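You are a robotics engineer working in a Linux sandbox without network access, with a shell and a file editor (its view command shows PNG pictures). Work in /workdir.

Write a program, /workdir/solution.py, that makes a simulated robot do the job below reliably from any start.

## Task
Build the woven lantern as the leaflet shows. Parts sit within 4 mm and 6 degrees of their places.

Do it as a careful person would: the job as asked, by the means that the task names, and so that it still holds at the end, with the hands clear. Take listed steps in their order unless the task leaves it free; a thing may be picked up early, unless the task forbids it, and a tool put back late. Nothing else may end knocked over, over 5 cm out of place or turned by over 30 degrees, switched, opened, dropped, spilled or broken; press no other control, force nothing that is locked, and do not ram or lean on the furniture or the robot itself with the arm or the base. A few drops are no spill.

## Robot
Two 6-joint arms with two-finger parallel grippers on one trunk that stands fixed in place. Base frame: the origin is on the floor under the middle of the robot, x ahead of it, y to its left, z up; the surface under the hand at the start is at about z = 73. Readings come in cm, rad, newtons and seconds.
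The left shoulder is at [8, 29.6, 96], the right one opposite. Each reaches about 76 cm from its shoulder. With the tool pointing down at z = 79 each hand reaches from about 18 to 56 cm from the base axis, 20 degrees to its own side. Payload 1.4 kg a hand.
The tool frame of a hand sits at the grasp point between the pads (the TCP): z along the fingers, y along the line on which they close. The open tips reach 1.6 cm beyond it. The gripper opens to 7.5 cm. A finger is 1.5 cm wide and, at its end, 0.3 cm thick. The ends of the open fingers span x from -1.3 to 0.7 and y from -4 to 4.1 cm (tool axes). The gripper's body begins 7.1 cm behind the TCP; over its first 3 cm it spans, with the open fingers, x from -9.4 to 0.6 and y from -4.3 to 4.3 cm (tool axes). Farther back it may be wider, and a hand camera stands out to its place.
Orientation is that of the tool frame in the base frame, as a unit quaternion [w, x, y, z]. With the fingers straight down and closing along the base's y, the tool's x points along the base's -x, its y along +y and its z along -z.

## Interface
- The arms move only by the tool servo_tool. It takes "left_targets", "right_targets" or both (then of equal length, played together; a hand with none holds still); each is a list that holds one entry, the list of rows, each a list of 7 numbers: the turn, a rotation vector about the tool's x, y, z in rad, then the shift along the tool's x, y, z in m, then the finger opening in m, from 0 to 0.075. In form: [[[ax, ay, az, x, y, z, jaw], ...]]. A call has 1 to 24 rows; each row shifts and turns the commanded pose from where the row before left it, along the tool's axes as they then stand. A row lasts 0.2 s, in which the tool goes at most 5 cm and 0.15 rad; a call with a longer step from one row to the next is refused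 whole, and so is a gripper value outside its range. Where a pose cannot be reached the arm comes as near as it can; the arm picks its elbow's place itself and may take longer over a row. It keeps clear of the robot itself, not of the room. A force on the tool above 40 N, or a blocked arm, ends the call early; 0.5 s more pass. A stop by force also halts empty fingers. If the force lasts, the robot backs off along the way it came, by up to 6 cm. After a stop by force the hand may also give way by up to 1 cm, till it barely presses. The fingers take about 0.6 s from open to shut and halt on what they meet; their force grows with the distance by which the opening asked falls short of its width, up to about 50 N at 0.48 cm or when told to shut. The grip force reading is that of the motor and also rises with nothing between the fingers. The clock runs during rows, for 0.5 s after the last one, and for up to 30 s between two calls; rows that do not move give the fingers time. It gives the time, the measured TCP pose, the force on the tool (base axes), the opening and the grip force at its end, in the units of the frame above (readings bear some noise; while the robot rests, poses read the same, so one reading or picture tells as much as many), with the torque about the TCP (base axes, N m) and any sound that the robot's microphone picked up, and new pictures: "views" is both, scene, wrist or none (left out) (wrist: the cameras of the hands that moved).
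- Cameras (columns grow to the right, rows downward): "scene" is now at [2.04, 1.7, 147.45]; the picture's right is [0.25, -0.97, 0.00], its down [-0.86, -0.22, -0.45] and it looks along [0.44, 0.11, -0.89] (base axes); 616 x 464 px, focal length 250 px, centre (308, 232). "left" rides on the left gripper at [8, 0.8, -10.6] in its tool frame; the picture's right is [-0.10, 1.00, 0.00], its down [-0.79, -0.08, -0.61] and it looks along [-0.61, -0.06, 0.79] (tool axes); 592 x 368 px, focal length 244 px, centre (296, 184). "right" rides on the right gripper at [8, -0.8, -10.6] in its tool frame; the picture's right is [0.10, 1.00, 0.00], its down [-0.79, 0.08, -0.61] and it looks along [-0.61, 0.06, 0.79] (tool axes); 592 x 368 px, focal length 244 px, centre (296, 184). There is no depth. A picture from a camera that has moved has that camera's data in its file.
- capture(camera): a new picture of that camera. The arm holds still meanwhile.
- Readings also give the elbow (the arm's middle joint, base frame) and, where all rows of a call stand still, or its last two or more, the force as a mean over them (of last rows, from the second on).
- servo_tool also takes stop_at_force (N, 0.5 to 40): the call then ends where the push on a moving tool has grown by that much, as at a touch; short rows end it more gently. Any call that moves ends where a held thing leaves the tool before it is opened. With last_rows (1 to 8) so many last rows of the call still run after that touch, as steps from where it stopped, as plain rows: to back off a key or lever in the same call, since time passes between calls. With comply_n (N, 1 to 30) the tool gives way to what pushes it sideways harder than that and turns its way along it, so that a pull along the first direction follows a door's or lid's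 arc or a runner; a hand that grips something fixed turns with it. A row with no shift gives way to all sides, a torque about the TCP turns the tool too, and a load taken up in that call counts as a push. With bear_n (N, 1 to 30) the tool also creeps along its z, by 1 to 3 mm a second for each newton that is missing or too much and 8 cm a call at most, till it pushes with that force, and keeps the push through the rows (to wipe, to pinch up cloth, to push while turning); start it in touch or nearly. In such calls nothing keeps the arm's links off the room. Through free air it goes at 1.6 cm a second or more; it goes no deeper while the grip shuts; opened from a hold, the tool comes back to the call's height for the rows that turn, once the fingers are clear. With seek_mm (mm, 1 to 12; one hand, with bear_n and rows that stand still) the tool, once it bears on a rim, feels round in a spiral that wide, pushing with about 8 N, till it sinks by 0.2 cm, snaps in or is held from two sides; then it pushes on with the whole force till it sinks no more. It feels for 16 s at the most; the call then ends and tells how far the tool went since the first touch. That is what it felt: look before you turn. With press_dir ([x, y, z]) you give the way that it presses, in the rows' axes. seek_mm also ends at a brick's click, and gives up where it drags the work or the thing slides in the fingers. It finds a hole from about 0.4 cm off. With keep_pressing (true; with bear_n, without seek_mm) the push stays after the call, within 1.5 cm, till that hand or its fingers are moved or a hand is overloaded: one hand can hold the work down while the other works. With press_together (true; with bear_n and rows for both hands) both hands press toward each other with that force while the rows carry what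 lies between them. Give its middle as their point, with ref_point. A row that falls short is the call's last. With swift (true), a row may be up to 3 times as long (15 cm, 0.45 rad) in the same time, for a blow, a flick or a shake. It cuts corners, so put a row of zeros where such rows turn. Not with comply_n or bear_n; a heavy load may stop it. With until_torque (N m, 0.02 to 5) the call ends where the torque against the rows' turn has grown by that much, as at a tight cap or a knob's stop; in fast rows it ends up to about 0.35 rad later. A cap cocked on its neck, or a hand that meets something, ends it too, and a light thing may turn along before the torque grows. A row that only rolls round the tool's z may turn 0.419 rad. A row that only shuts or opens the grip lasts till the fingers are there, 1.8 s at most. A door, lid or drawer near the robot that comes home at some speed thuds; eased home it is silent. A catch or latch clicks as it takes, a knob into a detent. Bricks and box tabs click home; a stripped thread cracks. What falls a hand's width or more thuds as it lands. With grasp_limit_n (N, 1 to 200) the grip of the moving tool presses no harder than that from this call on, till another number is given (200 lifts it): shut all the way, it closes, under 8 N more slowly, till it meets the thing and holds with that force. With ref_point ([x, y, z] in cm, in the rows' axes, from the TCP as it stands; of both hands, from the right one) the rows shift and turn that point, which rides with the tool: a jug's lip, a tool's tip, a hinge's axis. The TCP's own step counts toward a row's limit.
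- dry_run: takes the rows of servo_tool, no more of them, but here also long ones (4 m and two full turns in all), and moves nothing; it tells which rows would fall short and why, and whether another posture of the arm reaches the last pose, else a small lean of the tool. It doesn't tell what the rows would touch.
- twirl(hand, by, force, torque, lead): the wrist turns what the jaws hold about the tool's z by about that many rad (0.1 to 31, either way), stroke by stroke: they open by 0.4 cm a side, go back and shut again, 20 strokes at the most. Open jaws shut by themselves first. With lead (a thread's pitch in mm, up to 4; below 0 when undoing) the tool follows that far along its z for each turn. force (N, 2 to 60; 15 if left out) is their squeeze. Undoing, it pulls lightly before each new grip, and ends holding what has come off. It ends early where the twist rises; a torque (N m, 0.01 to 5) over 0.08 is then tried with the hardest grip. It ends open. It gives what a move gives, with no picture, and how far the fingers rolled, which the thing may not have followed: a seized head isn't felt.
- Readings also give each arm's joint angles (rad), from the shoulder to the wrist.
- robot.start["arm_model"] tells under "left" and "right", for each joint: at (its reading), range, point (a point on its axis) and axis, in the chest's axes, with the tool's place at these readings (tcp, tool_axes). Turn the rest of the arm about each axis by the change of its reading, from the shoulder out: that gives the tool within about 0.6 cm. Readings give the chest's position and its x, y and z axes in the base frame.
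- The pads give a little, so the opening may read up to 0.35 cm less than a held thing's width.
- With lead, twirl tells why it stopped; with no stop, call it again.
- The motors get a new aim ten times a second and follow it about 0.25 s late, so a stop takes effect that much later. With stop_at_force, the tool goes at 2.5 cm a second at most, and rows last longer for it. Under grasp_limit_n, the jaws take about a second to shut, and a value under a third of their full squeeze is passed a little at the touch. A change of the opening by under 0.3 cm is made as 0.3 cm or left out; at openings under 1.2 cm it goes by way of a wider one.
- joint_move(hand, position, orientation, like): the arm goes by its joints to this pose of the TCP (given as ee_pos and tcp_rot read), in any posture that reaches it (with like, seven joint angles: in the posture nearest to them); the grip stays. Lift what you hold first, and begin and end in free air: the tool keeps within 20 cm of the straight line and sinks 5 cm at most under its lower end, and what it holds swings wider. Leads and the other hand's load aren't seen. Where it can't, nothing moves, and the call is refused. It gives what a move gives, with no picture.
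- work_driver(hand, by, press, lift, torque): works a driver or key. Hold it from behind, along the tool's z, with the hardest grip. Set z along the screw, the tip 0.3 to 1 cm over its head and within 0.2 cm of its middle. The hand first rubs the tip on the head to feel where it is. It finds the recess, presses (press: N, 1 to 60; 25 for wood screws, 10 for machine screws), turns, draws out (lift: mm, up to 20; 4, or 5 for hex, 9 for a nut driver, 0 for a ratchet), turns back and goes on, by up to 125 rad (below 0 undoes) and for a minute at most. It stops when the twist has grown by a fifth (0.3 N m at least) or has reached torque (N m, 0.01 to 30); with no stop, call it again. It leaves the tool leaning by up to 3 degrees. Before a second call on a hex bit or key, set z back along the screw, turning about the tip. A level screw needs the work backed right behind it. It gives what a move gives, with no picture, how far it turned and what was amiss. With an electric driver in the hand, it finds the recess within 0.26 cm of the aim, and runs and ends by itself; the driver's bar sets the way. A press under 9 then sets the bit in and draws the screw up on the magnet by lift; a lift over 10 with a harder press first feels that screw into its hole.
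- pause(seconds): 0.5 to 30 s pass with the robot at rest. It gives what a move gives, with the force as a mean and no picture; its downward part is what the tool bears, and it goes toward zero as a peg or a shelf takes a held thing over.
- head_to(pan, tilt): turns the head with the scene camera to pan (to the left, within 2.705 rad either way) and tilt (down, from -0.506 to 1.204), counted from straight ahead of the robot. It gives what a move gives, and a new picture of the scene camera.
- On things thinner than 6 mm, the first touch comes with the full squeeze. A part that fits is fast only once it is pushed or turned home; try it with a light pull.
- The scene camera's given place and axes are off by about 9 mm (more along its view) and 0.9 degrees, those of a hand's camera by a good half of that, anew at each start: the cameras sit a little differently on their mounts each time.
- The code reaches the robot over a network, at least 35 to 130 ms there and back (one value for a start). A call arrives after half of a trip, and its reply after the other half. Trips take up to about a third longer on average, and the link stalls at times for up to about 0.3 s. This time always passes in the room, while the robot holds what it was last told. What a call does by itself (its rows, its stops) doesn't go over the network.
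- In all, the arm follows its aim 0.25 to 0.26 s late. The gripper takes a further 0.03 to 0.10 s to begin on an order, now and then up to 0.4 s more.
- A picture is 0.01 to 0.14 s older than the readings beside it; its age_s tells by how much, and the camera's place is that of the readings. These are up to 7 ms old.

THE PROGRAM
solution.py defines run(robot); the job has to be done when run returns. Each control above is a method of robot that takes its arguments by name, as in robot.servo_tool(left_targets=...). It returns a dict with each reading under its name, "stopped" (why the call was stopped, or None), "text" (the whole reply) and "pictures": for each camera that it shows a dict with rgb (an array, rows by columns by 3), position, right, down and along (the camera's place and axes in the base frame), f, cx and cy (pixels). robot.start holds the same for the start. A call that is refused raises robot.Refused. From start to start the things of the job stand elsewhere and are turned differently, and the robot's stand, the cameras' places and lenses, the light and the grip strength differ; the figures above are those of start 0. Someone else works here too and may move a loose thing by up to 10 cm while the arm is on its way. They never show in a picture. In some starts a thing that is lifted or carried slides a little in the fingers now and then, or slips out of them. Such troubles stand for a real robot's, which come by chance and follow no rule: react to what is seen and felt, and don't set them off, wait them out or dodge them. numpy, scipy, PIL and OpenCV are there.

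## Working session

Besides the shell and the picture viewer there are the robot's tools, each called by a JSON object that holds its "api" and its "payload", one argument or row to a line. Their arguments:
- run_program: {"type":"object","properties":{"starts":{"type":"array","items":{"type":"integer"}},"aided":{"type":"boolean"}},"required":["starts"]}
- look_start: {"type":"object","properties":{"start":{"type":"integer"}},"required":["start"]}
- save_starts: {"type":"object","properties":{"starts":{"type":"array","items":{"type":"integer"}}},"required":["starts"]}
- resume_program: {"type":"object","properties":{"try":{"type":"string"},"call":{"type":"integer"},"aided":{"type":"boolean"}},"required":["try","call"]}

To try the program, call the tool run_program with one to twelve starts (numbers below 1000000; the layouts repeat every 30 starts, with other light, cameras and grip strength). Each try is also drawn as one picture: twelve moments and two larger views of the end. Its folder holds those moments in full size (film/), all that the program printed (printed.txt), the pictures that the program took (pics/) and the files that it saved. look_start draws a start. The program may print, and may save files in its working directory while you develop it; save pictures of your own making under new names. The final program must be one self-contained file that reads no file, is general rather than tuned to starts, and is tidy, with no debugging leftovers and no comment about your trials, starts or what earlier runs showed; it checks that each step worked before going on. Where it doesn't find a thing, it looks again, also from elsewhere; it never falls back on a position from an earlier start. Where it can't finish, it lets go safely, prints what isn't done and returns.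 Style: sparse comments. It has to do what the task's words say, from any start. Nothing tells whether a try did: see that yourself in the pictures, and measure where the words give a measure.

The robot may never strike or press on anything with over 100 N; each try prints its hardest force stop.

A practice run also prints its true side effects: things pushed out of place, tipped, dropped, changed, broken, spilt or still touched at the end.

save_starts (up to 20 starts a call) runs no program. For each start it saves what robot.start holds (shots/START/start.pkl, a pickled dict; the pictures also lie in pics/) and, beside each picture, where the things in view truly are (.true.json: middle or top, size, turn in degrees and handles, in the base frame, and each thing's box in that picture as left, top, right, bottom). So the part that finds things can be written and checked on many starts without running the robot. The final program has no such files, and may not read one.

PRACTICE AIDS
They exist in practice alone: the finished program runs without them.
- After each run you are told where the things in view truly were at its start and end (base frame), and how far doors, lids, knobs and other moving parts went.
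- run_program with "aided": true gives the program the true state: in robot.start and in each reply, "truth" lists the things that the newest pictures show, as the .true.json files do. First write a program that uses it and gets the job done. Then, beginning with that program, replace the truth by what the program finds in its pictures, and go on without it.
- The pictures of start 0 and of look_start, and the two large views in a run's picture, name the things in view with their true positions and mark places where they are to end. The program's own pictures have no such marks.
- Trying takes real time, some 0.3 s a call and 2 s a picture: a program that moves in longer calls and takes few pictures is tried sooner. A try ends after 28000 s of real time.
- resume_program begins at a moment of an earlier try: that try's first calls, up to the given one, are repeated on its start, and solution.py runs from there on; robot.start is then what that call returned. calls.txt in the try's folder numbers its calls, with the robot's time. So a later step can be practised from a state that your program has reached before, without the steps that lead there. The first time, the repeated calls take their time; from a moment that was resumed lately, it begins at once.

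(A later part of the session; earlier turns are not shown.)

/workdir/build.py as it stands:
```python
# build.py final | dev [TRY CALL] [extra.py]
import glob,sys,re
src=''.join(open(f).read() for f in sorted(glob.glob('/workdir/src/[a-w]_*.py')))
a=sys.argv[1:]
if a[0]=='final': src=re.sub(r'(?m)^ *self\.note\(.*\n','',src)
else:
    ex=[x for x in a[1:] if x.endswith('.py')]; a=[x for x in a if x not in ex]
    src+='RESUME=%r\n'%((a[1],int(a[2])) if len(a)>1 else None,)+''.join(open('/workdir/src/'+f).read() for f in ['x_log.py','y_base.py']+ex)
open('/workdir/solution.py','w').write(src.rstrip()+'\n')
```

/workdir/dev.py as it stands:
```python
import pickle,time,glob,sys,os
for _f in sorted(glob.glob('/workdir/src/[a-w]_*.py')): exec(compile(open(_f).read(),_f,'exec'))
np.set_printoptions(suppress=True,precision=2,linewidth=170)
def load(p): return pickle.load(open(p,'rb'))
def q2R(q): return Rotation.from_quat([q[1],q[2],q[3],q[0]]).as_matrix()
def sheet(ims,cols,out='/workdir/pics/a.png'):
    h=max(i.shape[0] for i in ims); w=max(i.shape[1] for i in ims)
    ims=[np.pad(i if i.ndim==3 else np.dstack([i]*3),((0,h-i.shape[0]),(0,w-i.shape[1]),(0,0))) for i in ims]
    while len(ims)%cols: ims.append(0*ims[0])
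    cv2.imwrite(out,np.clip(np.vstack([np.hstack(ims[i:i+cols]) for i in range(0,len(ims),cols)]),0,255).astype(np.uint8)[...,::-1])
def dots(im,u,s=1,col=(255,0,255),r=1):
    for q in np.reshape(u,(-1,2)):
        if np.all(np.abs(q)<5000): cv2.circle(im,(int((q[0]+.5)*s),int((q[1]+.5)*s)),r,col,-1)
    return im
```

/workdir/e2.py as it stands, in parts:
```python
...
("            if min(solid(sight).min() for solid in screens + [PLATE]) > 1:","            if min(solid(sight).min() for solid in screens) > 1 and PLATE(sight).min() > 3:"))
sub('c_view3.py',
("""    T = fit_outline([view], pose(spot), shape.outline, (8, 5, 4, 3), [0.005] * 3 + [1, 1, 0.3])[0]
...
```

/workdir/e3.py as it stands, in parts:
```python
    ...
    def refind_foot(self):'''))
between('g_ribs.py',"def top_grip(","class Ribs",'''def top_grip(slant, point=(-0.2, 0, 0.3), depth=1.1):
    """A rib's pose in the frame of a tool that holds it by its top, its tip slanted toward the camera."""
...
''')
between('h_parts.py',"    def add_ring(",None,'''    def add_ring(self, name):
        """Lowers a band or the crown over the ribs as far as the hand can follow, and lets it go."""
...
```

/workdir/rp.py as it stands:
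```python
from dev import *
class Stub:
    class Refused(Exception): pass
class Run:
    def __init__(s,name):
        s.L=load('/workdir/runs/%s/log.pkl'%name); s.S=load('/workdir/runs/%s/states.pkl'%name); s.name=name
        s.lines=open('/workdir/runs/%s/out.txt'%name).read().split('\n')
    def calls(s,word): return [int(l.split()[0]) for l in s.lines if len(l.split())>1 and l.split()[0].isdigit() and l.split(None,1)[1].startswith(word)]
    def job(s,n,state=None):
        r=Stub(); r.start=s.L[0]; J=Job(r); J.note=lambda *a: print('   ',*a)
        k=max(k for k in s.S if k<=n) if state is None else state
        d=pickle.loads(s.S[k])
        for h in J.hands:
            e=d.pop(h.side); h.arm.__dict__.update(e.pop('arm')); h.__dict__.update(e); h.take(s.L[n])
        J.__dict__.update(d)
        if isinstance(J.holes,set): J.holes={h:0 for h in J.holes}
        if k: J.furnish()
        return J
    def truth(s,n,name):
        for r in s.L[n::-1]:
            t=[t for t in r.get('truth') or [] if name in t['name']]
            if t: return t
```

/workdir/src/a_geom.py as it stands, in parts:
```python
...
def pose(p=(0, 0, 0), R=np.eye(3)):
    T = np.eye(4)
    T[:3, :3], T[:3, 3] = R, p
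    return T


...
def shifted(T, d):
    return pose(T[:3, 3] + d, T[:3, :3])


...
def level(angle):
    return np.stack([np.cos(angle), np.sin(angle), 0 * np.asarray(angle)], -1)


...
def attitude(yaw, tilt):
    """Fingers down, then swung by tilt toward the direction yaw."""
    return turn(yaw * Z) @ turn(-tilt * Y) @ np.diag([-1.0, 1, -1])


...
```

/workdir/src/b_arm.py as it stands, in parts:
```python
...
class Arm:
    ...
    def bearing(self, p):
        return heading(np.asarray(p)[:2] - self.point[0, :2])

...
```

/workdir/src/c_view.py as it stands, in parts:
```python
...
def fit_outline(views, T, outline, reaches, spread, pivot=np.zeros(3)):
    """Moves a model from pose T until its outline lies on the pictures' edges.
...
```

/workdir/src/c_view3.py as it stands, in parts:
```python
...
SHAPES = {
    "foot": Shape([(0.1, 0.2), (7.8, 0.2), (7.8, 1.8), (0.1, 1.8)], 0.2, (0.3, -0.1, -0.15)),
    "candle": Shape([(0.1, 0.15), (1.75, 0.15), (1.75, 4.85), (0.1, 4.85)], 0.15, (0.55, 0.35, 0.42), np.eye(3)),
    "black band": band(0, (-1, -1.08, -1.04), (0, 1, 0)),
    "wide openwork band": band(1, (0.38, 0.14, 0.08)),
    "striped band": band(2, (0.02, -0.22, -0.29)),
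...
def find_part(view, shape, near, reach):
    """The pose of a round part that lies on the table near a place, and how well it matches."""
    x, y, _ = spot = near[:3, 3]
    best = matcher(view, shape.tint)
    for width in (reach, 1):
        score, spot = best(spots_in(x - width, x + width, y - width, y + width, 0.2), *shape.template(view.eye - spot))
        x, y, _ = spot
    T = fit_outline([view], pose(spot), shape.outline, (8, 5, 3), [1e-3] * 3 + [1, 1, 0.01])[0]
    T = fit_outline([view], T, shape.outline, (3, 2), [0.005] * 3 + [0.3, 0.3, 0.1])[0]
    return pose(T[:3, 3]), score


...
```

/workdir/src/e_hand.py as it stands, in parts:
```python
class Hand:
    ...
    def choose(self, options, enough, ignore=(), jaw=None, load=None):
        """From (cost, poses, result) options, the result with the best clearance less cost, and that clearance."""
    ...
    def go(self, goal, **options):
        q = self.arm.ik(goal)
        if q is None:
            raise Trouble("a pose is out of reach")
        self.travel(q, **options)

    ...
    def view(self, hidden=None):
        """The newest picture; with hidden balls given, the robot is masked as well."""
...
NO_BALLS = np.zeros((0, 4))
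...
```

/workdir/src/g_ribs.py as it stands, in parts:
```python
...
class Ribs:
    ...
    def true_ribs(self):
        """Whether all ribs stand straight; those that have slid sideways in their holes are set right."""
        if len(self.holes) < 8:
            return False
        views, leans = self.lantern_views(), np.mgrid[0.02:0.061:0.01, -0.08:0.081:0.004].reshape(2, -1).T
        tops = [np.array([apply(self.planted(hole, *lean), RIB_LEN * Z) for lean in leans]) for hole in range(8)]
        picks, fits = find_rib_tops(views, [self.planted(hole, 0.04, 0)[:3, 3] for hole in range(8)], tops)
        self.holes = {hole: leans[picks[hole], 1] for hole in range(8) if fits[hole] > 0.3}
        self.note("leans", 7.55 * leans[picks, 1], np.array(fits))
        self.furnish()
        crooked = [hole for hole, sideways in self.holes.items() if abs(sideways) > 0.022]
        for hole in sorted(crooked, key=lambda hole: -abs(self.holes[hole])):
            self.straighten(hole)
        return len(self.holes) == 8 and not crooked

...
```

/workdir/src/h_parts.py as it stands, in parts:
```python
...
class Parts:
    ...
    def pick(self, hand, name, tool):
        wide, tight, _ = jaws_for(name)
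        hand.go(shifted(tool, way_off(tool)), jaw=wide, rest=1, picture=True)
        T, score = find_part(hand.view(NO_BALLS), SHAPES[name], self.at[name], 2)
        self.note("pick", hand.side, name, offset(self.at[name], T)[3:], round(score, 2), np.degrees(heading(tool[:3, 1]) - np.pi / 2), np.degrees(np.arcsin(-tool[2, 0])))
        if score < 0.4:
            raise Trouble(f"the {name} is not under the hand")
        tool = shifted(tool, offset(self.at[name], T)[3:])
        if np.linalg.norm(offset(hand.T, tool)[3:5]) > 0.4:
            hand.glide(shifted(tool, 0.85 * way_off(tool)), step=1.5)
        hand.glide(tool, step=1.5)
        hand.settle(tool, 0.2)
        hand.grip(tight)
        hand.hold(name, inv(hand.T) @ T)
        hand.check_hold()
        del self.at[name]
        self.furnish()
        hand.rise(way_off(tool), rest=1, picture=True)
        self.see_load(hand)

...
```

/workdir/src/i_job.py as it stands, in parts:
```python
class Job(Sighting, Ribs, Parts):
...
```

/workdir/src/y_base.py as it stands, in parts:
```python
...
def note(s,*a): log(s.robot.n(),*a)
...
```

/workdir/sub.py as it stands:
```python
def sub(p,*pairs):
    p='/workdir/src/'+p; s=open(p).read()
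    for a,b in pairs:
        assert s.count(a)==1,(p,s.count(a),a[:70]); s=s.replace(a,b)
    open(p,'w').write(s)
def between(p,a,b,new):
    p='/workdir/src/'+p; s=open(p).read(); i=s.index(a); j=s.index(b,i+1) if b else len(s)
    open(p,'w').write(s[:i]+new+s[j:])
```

```bash
cd /workdir && cat > t21.py <<'E'
from sub import *
sub('c_view3.py',('''    T = fit_outline([view], T, shape.outline, (3, 2), [0.005] * 3 + [0.3, 0.3, 0.1])[0]
    return pose(T[:3, 3]), score
''','''    T, _, quality = fit_outline([view], T, shape.outline, (3, 2), [0.005] * 3 + [0.3, 0.3, 0.1])
    return pose(T[:3, 3]), np.array([score, quality])
'''))
E
python3 t21.py; cat > t28.py <<'E'
from rp import *
rng=np.random.default_rng(0)
for name in ('024_start1','024_start5','020_start4','023_start8','023_start0'):
    R=Run(name); o=[]
    for l in R.lines:
        w=l.split()
        if len(w)>3 and w[1] in('pick','locate'):
            part=' '.join(w[3:[i for i,x in enumerate(w) if x.startswith('[')][0]])
            n=int(w[0]); J=R.job(n); h=getattr(J,w[2]); key={'black band':'black lantern band','red band':'red lantern','striped band':'striped'}.get(part,part)
            c=R.truth(n,key)[0]; near=pose([*c['centre'][:2],73]); v=h.view(NO_BALLS)
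            if c['centre'][2]>77 or c['tilt']>5:
                near=pose([17.4,22.4,73]) if name=='024_start1' else pose([58.8,8.8,73]); part_='FALSE'
            else: part_=part[:4]
            T,s=find_part(v,SHAPES[part],near,2)
            f=[find_part(v,SHAPES[part],shifted(near,d*level(rng.uniform(0,7))),2)[1] for d in (5,9)]
            print(name,n,w[1],w[2],part_,s,'moved',*f)
E
python3 t28.py
```

```text
024_start1 10 locate left cand [0.99 0.98] moved [0.12 0.29] [-0.22  0.02]
024_start1 11 pick left cand [1.   0.44] moved [-0.27  0.14] [-0.18  0.09]
024_start1 83 locate left FALSE [0.46 0.14] moved [-0.08  0.14] [0.12 0.61]
024_start1 84 locate left FALSE [0.36 0.28] moved [0.13 0.28] [0.15 0.31]
024_start1 128 locate left FALSE [-0.  0.] moved [-0.  0.] [-0.  0.]
024_start1 129 locate left FALSE [-0.  0.] moved [-0.  0.] [-0.  0.]
024_start5 10 locate left cand [0.9  0.96] moved [0.05 0.13] [-0.11  0.08]
024_start5 11 pick left cand [0.84 1.  ] moved [-0.12  0.17] [-0.32  0.02]
024_start5 22 locate left cand [0.8  0.94] moved [0.15 0.38] [-0.17  0.39]
024_start5 23 pick left cand [0.8  0.94] moved [0.46 0.45] [-0.    0.05]
024_start5 284 locate left blac [0.81 0.91] moved [0.07 0.28] [0.06 0.23]
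024_start5 285 pick left blac [0.62 0.78] moved [0.14 0.15] [0.08 0.18]
024_start5 301 locate left wide [0.95 0.94] moved [-0.09  0.03] [0.01 0.04]
024_start5 302 pick left wide [0.68 0.45] moved [0.49 0.08] [0.36 0.03]
024_start5 315 locate left stri [0.74 0.84] moved [0.09 0.85] [0.11 0.06]
024_start5 316 pick left stri [0.63 0.65] moved [0.03 0.34] [0.04 0.02]
024_start5 340 locate left narr [0.92 0.94] moved [0.7  0.94] [-0.09  0.03]
024_start5 341 pick left narr [0.87 0.79] moved [0.05 0.02] [-0.12  0.09]
024_start5 384 locate left red  [0.74 0.9 ] moved [-0.06  0.12] [-0.54  0.07]
024_start5 385 pick left red  [0.6 0.9] moved [0.09 0.15] [-0.33  0.05]
024_start5 397 locate left crow [0.9  0.87] moved [0.64 0.31] [0.11 0.12]
024_start5 398 pick left crow [0.86 0.75] moved [0.46 0.18] [0.18 0.15]
020_start4 16 locate right cand [0.58 0.93] moved [-0.31  0.15] [-0.03  0.24]
020_start4 17 pick right cand [0.66 0.48] moved [0.1  0.08] [-0.  0.]
020_start4 27 locate left cand [0.99 0.96] moved [0.67 0.96] [-0.16  0.11]
020_start4 28 pick left cand [0.98 0.97] moved [0.95 0.97] [0.26 0.29]
020_start4 423 locate left blac [0.8  0.82] moved [0.05 0.32] [0.06 0.12]
020_start4 424 pick left blac [0.75 0.78] moved [0.48 0.36] [-0.1   0.06]
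020_start4 439 locate left wide [0.93 0.86] moved [-0.14  0.02] [0.36 0.04]
020_start4 440 pick left wide [0.89 0.71] moved [0.07 0.72] [0.18 0.04]
020_start4 453 locate right stri [0.68 0.53] moved [0.02 0.11] [0.21 0.05]
020_start4 454 pick right stri [0.7  0.51] moved [0.1  0.02] [0.09 0.01]
020_start4 467 locate left stri [0.83 0.76] moved [0.01 0.02] [0.09 0.03]
020_start4 468 pick left stri [0.66 0.5 ] moved [-0.07  0.43] [0.38 0.02]
020_start4 481 locate left narr [0.93 0.91] moved [0.09 0.9 ] [-0.1   0.08]
020_start4 482 pick left narr [0.83 0.7 ] moved [0.19 0.36] [0.3  0.07]
020_start4 499 locate left red  [0.76 0.93] moved [-0.4   0.08] [-0.51  0.1 ]
020_start4 500 pick left red  [0.66 0.93] moved [-0.19  0.02] [0.13 0.14]
020_start4 512 locate left crow [1.   0.88] moved [0.28 0.19] [0.3 0.2]
020_start4 513 pick left crow [0.99 0.79] moved [0.43 0.1 ] [0.16 0.12]
023_start8 10 locate left cand [1. 1.] moved [0.44 1.  ] [0.01 0.  ]
023_start8 11 pick left cand [0.63 1.  ] moved [0.12 0.32] [0.09 0.35]
023_start8 90 locate left cand [0.6  0.96] moved [0.15 0.15] [0.44 0.37]
023_start8 91 pick left cand [0.46 0.95] moved [-0.02  0.12] [0.08 0.13]
023_start0 10 locate left cand [0.99 0.96] moved [0.29 0.96] [-0.02  0.26]
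023_start0 11 pick left cand [0.94 0.96] moved [0.21 0.28] [-0.12  0.09]
023_start0 47 locate left FALSE [0.11 0.28] moved [0.28 0.24] [-0.    0.25]
023_start0 48 locate left FALSE [0.23 0.19] moved [0.29 0.44] [0.12 0.2 ]
023_start0 125 locate left FALSE [0.14 0.29] moved [0.17 0.36] [0.09 0.39]
023_start0 126 locate left FALSE [0.29 0.37] moved [0.22 0.35] [-0.15  0.23]
```

```bash
cd /workdir && cat > t21.py <<'E'
from sub import *
sub('c_view3.py',('np.array([score, quality])','(score + quality) / 2'))
sub('h_parts.py',('if score < 0.4:','if score < 0.48:'))
sub('g_ribs.py',('for hole in range(8)], tops)','for hole in range(8)], tops, 0.3)'))
E
python3 t21.py; cat > src/z_apex.py <<'E'
def apex(self):
    hand=self.left; b=hand.arm.bearing(self.foot[:3,3]); opts=[]
    for z,yaw,tilt in itertools.product((105,107),np.arange(-2.25,2.3,.25),(-0.35,-0.5)):
        R=attitude(b+yaw,tilt); T=pose(self.foot[:3,3]*[1,1,0]+z*Z-R@hand.mount[:3,3],R)
        opts.append((0.1*abs(yaw)+0.02*(z-104),[T],T))
    T,room=hand.choose(opts,1.8,jaw=7.5)
    if room>1.2: hand.go(T,margin=1.5,jaw=7.5,rest=1,picture=True)
    self.note('apex',room)
_ring=Job.add_ring
def add_ring(self,name):
    if name in('black band','crown'): apex(self)
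    return _ring(self,name)
Job.add_ring=add_ring
E
python3 build.py dev z_apex.py
```

```text
(no output)
```

{"api": "run_program", "payload": {
  "starts": [31,53],
  "aided": true
}}

```text
start 31: the program ran to its end; ended at 679 s after 361 calls; force stops 0; side effects: none; picture: runs/025_start31/film.png
truly, at the start (base frame, cm): drilled lantern foot middle [32.6, 18.0, 74.5], turned 102.0 degrees; battery candle middle [60.2, -5.9, 76.3], turned -19.0 degrees; cane rib middle [45.5, -1.7, 82.5], turned 90.0 degrees; cane rib middle [45.5, -5.9, 82.5], turned 90.0 degrees; cane rib middle [45.5, -10.1, 82.5], turned 90.0 degrees; cane rib middle [45.5, -14.3, 82.5], turned 90.0 degrees; cane rib middle [50.5, -1.7, 82.5], turned 90.0 degrees; cane rib middle [50.5, -5.9, 82.5], turned 90.0 degrees; cane rib middle [50.5, -10.1, 82.5], turned 90.0 degrees; cane rib middle [50.5, -14.3, 82.5], turned 90.0 degrees; black lantern band middle [30.9, 56.0, 74.5], turned 62.0 degrees; wide openwork band middle [46.7, 36.7, 74.5], turned -89.0 degrees; striped lantern band middle [32.7, -8.8, 74.5], turned -103.0 degrees; narrow openwork band middle [49.7, 57.6, 74.5], turned -85.0 degrees; red lantern band middle [31.2, 36.7, 74.5], turned -165.0 degrees; black lantern crown middle [53.0, -25.8, 74.3], turned 101.0 degrees
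truly, at the end (base frame, cm): drilled lantern foot middle [32.7, 18.0, 74.5], turned 102.0 degrees; battery candle middle [32.6, 18.0, 78.5], turned 12.0 degrees; cane rib middle [36.4, 15.5, 82.5], turned 136.0 degrees; cane rib middle [37.2, 18.8, 82.5], turned 103.0 degrees; cane rib middle [30.2, 14.2, 82.5], turned -135.0 degrees; cane rib middle [35.2, 21.8, 82.5], turned -89.0 degrees; cane rib middle [33.7, 13.6, 82.5], turned 91.0 degrees; cane rib middle [28.9, 20.4, 82.5], turned -112.0 degrees; cane rib middle [28.2, 16.9, 82.5], turned -114.0 degrees; cane rib middle [31.9, 22.5, 82.5], turned -113.0 degrees; black lantern band middle [30.9, 56.0, 74.5], turned 62.0 degrees; wide openwork band middle [46.7, 36.7, 74.5], turned -89.0 degrees; striped lantern band middle [32.7, -8.8, 74.5], turned -103.0 degrees; narrow openwork band middle [49.7, 57.6, 74.5], turned -85.0 degrees; red lantern band middle [31.2, 36.7, 74.5], turned -165.0 degrees; black lantern crown middle [53.0, -25.8, 74.3], turned 101.0 degrees
Not finished: no rib is in reach. Ribs missing: 1; parts missing: black band, wide openwork band, striped band, narrow openwork band, red band, crown.

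start 53: the program ran to its end; ended at 533 s after 283 calls; force stops 0; side effects: none; picture: runs/025_start53/film.png
truly, at the start (base frame, cm): drilled lantern foot middle [51.6, 8.2, 74.5], turned 4.0 degrees; battery candle middle [38.4, 2.6, 76.3], turned -150.0 degrees; cane rib middle [45.5, -11.7, 82.5], turned 90.0 degrees; cane rib middle [45.5, -15.9, 82.5], turned 90.0 degrees; cane rib middle [45.5, -20.1, 82.5], turned 90.0 degrees; cane rib middle [45.5, -24.3, 82.5], turned 90.0 degrees; cane rib middle [50.5, -11.7, 82.5], turned 90.0 degrees; cane rib middle [50.5, -15.9, 82.5], turned 90.0 degrees; cane rib middle [50.5, -20.1, 82.5], turned 90.0 degrees; cane rib middle [50.5, -24.3, 82.5], turned 90.0 degrees; black lantern band middle [32.3, 44.6, 74.5], turned 178.0 degrees; wide openwork band middle [55.3, 26.9, 74.5], turned -86.0 degrees; striped lantern band middle [40.5, -39.8, 74.5], turned -70.0 degrees; narrow openwork band middle [55.6, 44.4, 74.5], turned 178.0 degrees; red lantern band middle [31.2, 14.3, 74.5], turned -60.0 degrees; black lantern crown middle [32.7, -8.2, 74.3], turned -58.0 degrees
truly, at the end (base frame, cm): drilled lantern foot middle [51.6, 8.2, 74.5], turned 4.0 degrees; battery candle middle [51.7, 8.2, 78.5], turned -135.0 degrees; cane rib middle [54.5, 11.7, 82.5], turned -120.0 degrees; cane rib middle [52.1, 3.7, 82.5], turned -143.0 degrees; cane rib middle [56.2, 8.1, 82.5], turned -142.0 degrees; cane rib middle [55.1, 5.3, 82.5], turned -120.0 degrees; cane rib middle [50.5, -11.7, 82.5], turned 90.0 degrees; cane rib middle [47.0, 7.5, 82.5], turned -151.0 degrees; cane rib middle [51.3, 12.8, 82.5], turned -157.0 degrees; cane rib middle [48.9, 4.5, 82.5], turned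 -121.0 degrees; black lantern band middle [32.3, 44.6, 74.5], turned 178.0 degrees; wide openwork band middle [55.3, 26.9, 74.5], turned -86.0 degrees; striped lantern band middle [40.5, -39.8, 74.5], turned -70.0 degrees; red lantern band middle [31.2, 14.3, 74.5], turned -60.0 degrees; black lantern crown middle [32.7, -8.2, 74.3], turned -58.0 degrees; leaflet middle [75.4, 18.2, 86.3], turned -90.0 degrees
Not finished: a pose is out of reach. Ribs missing: 2; parts missing: black band, wide openwork band, striped band, narrow openwork band, red band, crown.
The left hand could not be drawn back: a pose is out of reach.
```

```bash
cd /workdir; cut -c1-170 runs/025_start31/out.txt | grep -v -e sight -e '   in' -e '   top' -e ' rack ' -e STEP -e survey | head -80
```

```text
9 zero [ 0.26 -0.25 -0.28 -1.86  1.69  0.32] [-0.88  0.07 -0.13] 0.6399616510975792
9 bearings [32.76 18.23 75.  ] [48.26 -7.84 76.45] [1.56 1.83 0.  ] ['crown', 'narrow openwork band', 'wide openwork band', 'striped band', 'black band', 'red band', 'can
10 locate left candle [ 0.77  0.24 -0.15] 0.9880952309994471
11 pick left candle [ 0.11 -0.16 -0.09] 0.97 -70.68880236600383 49.999999999999986
15 held candle 3.66 [-0.    0.01  0.   -0.07  0.06  0.1 ] 0.96
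16 held candle 3.66 [-0.   -0.    0.    0.06 -0.   -0.07] 0.83
16 ring [ 0.   -0.01  0.    0.07  0.    0.11] 0.87
29 candle [-0.25  0.18  0.14] 0.39
30 candle [0.07 0.05 0.12] 0.74
36 over 7 6.63 [0.1  0.19 0.  ] 1.0 [ 5.36 -0.01 16.04] [-0.71 -0.01 -1.01] 0.8
52 stands 7 [ 0.12  0.14 -0.  ] 1.9955369751588274
60 over 0 0.84 [0.13 0.06 0.  ] 1.0 [ 5.36 -0.01 16.14] [-0.67 -0.01 -0.93] 0.97
76 stands 0 [ 0.05 -0.13  0.  ] 1.9677679892460265
82 over 6 0.84 [ 0.16 -0.12  0.  ] 1.0 [ 6.36 -0.03 15.97] [-0.59 -0.   -0.75] 0.86
96 stands 6 [ 0.18  0.15 -0.03] 1.8282003909802509
101 zero [ 0.48  0.34  0.03 -0.25  2.22  0.14] [0.09 0.26 0.06] 0.6243122674384501
108 offer right [-0.48  0.8  -0.25] [0.   0.   0.01] 1.5802504971750913
117 over 1 0.73 [0.09 0.18 0.  ] 0.75 [ 5.28  0.01 16.69] [-0.36  0.   -0.51] 0.88
134 stands 1 [ 0.16 -0.29 -0.03] 1.8800760770829177
143 offer right [-0.36  0.9  -0.29] [-0.    0.    0.01] 1.616582495965193
149 over 5 0.62 [-0.02 -0.19  0.  ] 1.0 [ 5.44 -0.01 16.9 ] [-0.39 -0.02 -0.24] 0.76
165 stands 5 [ 0.2   0.02 -0.02] 1.8116700054722732
174 offer right [-0.64  1.   -0.19] [0.   0.   0.01] 1.587286797886184
181 over 2 0.52 [0.06 0.1  0.  ] 1.0 [ 5.35 -0.01 16.88] [-0.31 -0.04 -0.31] 0.91
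196 stands 2 [ 0.37 -0.   -0.  ] 0.9790171406399695
206 offer right [-0.45  1.   -0.27] [0.01 0.   0.01] 1.3856231759145974
212 over 4 0.55 [ 0.06 -0.12  0.  ] 1.0 [ 5.59 -0.02 17.01] [-0.32  0.02 -0.1 ] 0.57
228 stands 4 [-0.   -0.01  0.01] 1.4023974154020025
239 offer right [-0.37  0.8  -0.25] [0.   0.   0.01] 1.4797633440055145
246 over 3 0.36 [ 0.06 -0.06  0.  ] 1.0 [ 5.15  0.02 16.84] [-0.3  -0.02 -0.42] 0.41
266 stands 3 [-0.1  -0.03  0.01] 1.7567894113055553
268 anchor [-0.01 -0.06] 0.5
268 leans [-0.36 -0.03 -0.24  0.03  0.09  0.15  0.21  0.03] [0.87 0.9  0.8  0.85 0.83 0.9  0.85 0.89]
269 straighten 0 0.72 [0.43 0.44 0.  ] 1.32
276 stands 0 [-0.07  0.05  0.03] 1.2409722621991421
277 straighten 2 0.72 [ 0.12  0.01 -0.  ] 1.32
284 stands 2 [0.14 0.02 0.  ] 1.3374829723705979
285 straighten 6 0.46 [ 0.23  0.3  -0.  ] 1.56
292 stands 6 [0.14 0.06 0.01] 1.6540638866416264
294 anchor [-0.07 -0.02] 0.48
294 leans [-0.09  0.03 -0.09  0.12  0.09  0.18  0.21  0.12] [0.89 0.91 0.81 0.88 0.81 0.9  0.87 0.89]
295 straighten 6 0.44 [ 0.1   0.32 -0.  ] 1.68
301 stands 6 [ 0.19  0.04 -0.01] 1.492106883284015
302 straighten 5 0.44 [ 0.18  0.18 -0.  ] 1.77
311 stands 5 [ 0.08 -0.01 -0.01] 1.5801067543981526
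313 anchor [0.05 0.03] 0.47
313 leans [-0.18 -0.03 -0.12  0.06  0.09  0.03  0.    0.06] [0.87 0.91 0.8  0.86 0.85 0.89 0.85 0.88]
314 straighten 0 0.53 [ 0.06 -0.29  0.  ] 0.84
321 stands 0 [ 0.13 -0.    0.06] 0.672821951822756
321 TROUBLE true_ribs a rib does not stand in its hole
328 foot [-0.   -0.01  0.    0.18  0.05  0.  ] 0.625
328 TROUBLE add_rib no rib is in reach
334 foot [ 0.   -0.    0.   -0.11  0.07 -0.06] 0.6160714285714286
334 TROUBLE add_rib no rib is in reach
339 foot [ 0.   -0.   -0.    0.07 -0.04 -0.04] 0.5982142857142857
339 TROUBLE add_rib no rib is in reach
345 foot [ 0.   -0.   -0.   -0.01  0.   -0.03] 0.625
345 TROUBLE add_rib no rib is in reach
351 foot [ 0.   -0.01  0.    0.04  0.    0.  ] 0.5758928571428571
351 TROUBLE add_rib no rib is in reach
357 foot [-0.   -0.01 -0.    0.04 -0.06  0.03] 0.6517857142857143
357 TROUBLE add_rib no rib is in reach
```

```bash
cd /workdir && cut -c1-190 runs/025_start53/out.txt | grep -v -e sight -e '   in' -e '   top' -e ' rack ' -e survey | head -100
```

```text
0 STEP get_bearings
9 zero [-0.05 -0.13 -0.08 -1.69 -0.29 -0.62] [-0.11  0.03  0.15] 0.9074602948858105
9 bearings [51.77  8.13 75.  ] [ 48.18 -18.15  76.45] [0.57 0.13 0.  ] ['crown', 'striped band', 'candle', 'narrow openwork band', 'wide openwork band', 'red band', 'black band']
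9 STEP add_candle
10 locate left candle [0.17 0.27 0.07] 0.9615056605395816
11 pick left candle [ 0.15  0.19 -0.06] 0.96 -40.49017513367095 19.999999999999996
15 held candle 3.66 [ 0.    0.   -0.   -0.19  0.01 -0.08] 0.93
16 held candle 3.66 [ 0.    0.01 -0.    0.02 -0.01 -0.  ] 0.87
16 ring [ 0.    0.01 -0.   -0.01 -0.1   0.03] 0.94
30 candle [-0.01 -0.05  0.19] 0.83
30 STEP add_rib
35 zero [-0.66 -0.13  0.25  0.95  0.32  1.32] [ 0.51  0.34 -0.02] 0.5065097992552936
42 offer right [-0.59  0.6  -0.56] [-0.01  0.    0.01] 1.7516065782657855
49 over 7 5.6 [ 0.16  0.18 -0.  ] 1.0 [ 4.62 -0.01 17.31] [-0.24  0.01 -0.12] 0.82
59 over 7 5.05 [ 0.33  0.24 -0.  ] 1.0 [ 4.62 -0.   17.33] [-0.24  0.01 -0.11] 0.59
75 stands 7 [-0.06  0.2  -0.03] 1.9342054253164598
75 STEP add_rib
85 offer right [-0.61  0.6  -0.56] [0.01 0.   0.02] 1.6321424374030886
91 over 0 0.82 [ 0.12  0.16 -0.  ] 1.0 [ 4.89  0.   17.24] [-0.32  0.01 -0.09] 0.91
108 stands 0 [ 0.02 -0.01  0.  ] 1.648503268728344
108 STEP add_rib
117 offer right [-0.79  0.6  -0.64] [-0.01  0.    0.01] 1.413218169555813
124 over 6 0.75 [ 0.3  -0.25 -0.  ] 1.0 [ 4.44 -0.01 17.38] [-0.26  0.   -0.1 ] 0.98
142 stands 6 [ 0.08  0.36 -0.05] 1.7695762485503594
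142 STEP add_rib
150 offer right [-0.86  0.9  -0.6 ] [-0.    0.    0.02] 1.320602590584414
156 over 1 0.63 [ 0.11  0.25 -0.  ] 1.0 [ 4.63 -0.03 17.57] [-0.31  0.05  0.16] 0.85
173 stands 1 [-0.03 -0.2  -0.  ] 1.8083489802491783
173 STEP add_rib
182 offer right [-0.67  0.5  -0.66] [-0.01  0.    0.02] 1.607149419235685
188 over 5 0.57 [ 0.26 -0.09  0.  ] 1.0 [ 4.69  0.   17.28] [-0.34  0.03 -0.11] 0.67
204 stands 5 [ 0.55 -0.21 -0.03] 1.5895603248040566
204 STEP add_rib
212 offer right [-0.79  0.7  -0.59] [ 0.01 -0.    0.03] 1.383957917251814
219 over 2 0.52 [ 0.17  0.09 -0.  ] 1.0 [ 4.89 -0.01 17.08] [-0.39  0.06 -0.23] 0.73
234 stands 2 [ 0.11 -0.07  0.  ] 1.600476855945602
234 STEP add_rib
242 offer right [-0.86  0.91 -0.44] [ 0.01 -0.    0.02] 1.460745974494937
248 over 4 0.55 [ 0.15 -0.33  0.  ] 1.0 [ 5.15  0.16 17.36] [-0.35  0.    0.11] 0.4
256 over 4 0.77 [ 0.18 -0.28  0.  ] 1.0 [ 4.6  -0.06 17.53] [-0.31  0.    0.11] 0.6
256 TROUBLE add_rib a pose is out of reach
262 foot [ 0.    0.    0.    0.06  0.02 -0.33] 0.6205357142857143
263 over 4 0.72 [-0.07 -0.23 -0.  ] 1.0 [ 4.66  0.07 17.46] [-0.33 -0.01  0.06] 0.63
  # 281 servo_tool None ['left hand out of reach, approached as far as the arm can: row 2 (row 2: joint 4 at its end (1 is at the shoulder); short by 0.6 cm and 0.0 rad)']
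281 TROUBLE add_rib the left arm was held up
281 TROUBLE add_rib a pose is out of reach
281 TROUBLE add_rib a pose is out of reach
281 TROUBLE add_rib a pose is out of reach
281 TROUBLE add_rib a pose is out of reach
```

```bash
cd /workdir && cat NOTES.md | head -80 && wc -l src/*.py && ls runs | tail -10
```

```text
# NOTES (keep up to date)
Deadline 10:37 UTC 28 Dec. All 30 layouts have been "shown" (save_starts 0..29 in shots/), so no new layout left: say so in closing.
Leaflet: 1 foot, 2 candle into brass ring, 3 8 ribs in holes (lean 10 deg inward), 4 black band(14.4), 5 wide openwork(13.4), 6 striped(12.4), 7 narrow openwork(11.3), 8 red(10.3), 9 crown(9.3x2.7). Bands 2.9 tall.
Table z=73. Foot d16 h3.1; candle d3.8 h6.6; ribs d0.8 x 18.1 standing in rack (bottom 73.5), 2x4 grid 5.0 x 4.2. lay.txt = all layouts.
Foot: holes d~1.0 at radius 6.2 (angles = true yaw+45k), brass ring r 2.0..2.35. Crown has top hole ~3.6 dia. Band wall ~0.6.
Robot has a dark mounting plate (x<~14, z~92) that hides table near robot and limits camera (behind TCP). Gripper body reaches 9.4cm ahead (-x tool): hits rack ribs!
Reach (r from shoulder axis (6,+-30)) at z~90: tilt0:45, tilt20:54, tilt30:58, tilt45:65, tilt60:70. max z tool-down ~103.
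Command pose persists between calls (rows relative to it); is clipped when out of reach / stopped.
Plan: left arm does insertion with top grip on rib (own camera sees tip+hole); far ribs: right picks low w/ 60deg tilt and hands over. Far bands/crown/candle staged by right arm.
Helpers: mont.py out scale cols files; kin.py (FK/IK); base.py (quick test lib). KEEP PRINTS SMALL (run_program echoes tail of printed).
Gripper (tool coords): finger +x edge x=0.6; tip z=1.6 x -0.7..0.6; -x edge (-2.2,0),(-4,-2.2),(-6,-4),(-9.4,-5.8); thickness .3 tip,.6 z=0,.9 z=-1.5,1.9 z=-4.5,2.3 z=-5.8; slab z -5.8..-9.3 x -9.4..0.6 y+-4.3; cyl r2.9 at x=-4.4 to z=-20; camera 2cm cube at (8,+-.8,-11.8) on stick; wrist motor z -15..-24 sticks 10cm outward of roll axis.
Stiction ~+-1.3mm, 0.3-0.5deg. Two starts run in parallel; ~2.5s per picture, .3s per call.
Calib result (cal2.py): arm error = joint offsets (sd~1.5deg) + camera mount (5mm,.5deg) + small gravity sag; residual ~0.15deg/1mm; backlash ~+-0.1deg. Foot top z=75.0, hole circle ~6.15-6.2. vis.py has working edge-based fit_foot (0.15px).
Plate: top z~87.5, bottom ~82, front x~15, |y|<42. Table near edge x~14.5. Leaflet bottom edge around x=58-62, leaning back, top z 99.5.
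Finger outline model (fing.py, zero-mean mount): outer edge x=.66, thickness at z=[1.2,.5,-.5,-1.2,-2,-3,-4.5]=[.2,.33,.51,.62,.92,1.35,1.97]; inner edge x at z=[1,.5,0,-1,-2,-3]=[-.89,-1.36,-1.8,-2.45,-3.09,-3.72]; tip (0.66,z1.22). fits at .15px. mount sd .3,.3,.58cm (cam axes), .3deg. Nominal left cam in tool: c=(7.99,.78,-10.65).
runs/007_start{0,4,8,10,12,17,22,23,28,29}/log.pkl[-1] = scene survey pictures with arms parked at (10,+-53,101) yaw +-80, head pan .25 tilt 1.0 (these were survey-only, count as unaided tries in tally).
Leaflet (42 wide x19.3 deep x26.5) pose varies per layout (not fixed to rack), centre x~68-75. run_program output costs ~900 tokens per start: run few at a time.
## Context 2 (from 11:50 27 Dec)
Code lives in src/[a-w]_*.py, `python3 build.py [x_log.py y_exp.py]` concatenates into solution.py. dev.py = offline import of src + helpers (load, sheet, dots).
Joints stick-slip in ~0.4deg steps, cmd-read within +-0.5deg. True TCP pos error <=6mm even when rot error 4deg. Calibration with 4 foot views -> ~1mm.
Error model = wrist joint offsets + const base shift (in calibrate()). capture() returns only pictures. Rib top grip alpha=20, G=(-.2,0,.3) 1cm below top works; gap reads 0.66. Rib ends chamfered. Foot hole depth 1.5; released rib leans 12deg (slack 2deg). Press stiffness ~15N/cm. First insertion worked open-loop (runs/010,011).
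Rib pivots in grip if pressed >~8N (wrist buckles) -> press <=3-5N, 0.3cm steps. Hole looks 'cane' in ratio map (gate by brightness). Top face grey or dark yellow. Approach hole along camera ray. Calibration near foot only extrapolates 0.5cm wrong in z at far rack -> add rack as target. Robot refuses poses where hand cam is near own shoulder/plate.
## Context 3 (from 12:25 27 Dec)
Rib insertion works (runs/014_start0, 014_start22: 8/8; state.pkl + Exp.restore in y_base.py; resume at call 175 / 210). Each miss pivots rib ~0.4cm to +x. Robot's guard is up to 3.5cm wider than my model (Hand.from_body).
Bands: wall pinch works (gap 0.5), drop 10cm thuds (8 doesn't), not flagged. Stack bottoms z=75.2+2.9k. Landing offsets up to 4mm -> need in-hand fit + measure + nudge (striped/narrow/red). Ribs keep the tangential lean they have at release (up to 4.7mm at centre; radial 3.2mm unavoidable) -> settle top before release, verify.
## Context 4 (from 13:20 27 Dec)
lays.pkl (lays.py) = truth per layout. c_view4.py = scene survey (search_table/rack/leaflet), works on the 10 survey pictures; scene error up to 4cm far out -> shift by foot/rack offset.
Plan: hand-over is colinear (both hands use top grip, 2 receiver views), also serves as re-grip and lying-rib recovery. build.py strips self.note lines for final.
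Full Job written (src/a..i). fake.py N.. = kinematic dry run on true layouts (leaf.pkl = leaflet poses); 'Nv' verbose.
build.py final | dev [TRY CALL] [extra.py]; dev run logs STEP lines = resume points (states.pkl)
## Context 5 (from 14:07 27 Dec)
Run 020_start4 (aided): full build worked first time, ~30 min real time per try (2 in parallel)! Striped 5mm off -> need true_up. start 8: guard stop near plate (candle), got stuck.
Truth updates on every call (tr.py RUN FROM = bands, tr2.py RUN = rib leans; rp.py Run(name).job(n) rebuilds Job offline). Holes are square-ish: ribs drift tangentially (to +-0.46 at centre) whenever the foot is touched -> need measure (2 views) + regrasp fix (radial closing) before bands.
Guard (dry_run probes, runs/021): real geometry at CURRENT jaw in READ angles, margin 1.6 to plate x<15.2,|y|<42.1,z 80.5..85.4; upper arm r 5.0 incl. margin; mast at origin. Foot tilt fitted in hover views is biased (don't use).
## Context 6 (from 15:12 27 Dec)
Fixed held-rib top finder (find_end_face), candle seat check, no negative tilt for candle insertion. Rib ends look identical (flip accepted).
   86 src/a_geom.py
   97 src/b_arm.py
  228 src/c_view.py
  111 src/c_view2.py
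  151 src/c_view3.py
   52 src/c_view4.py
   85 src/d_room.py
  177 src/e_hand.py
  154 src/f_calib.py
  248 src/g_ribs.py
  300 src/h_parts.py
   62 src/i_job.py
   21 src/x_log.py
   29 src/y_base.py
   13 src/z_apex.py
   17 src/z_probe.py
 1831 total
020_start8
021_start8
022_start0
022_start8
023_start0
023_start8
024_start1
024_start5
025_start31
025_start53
```

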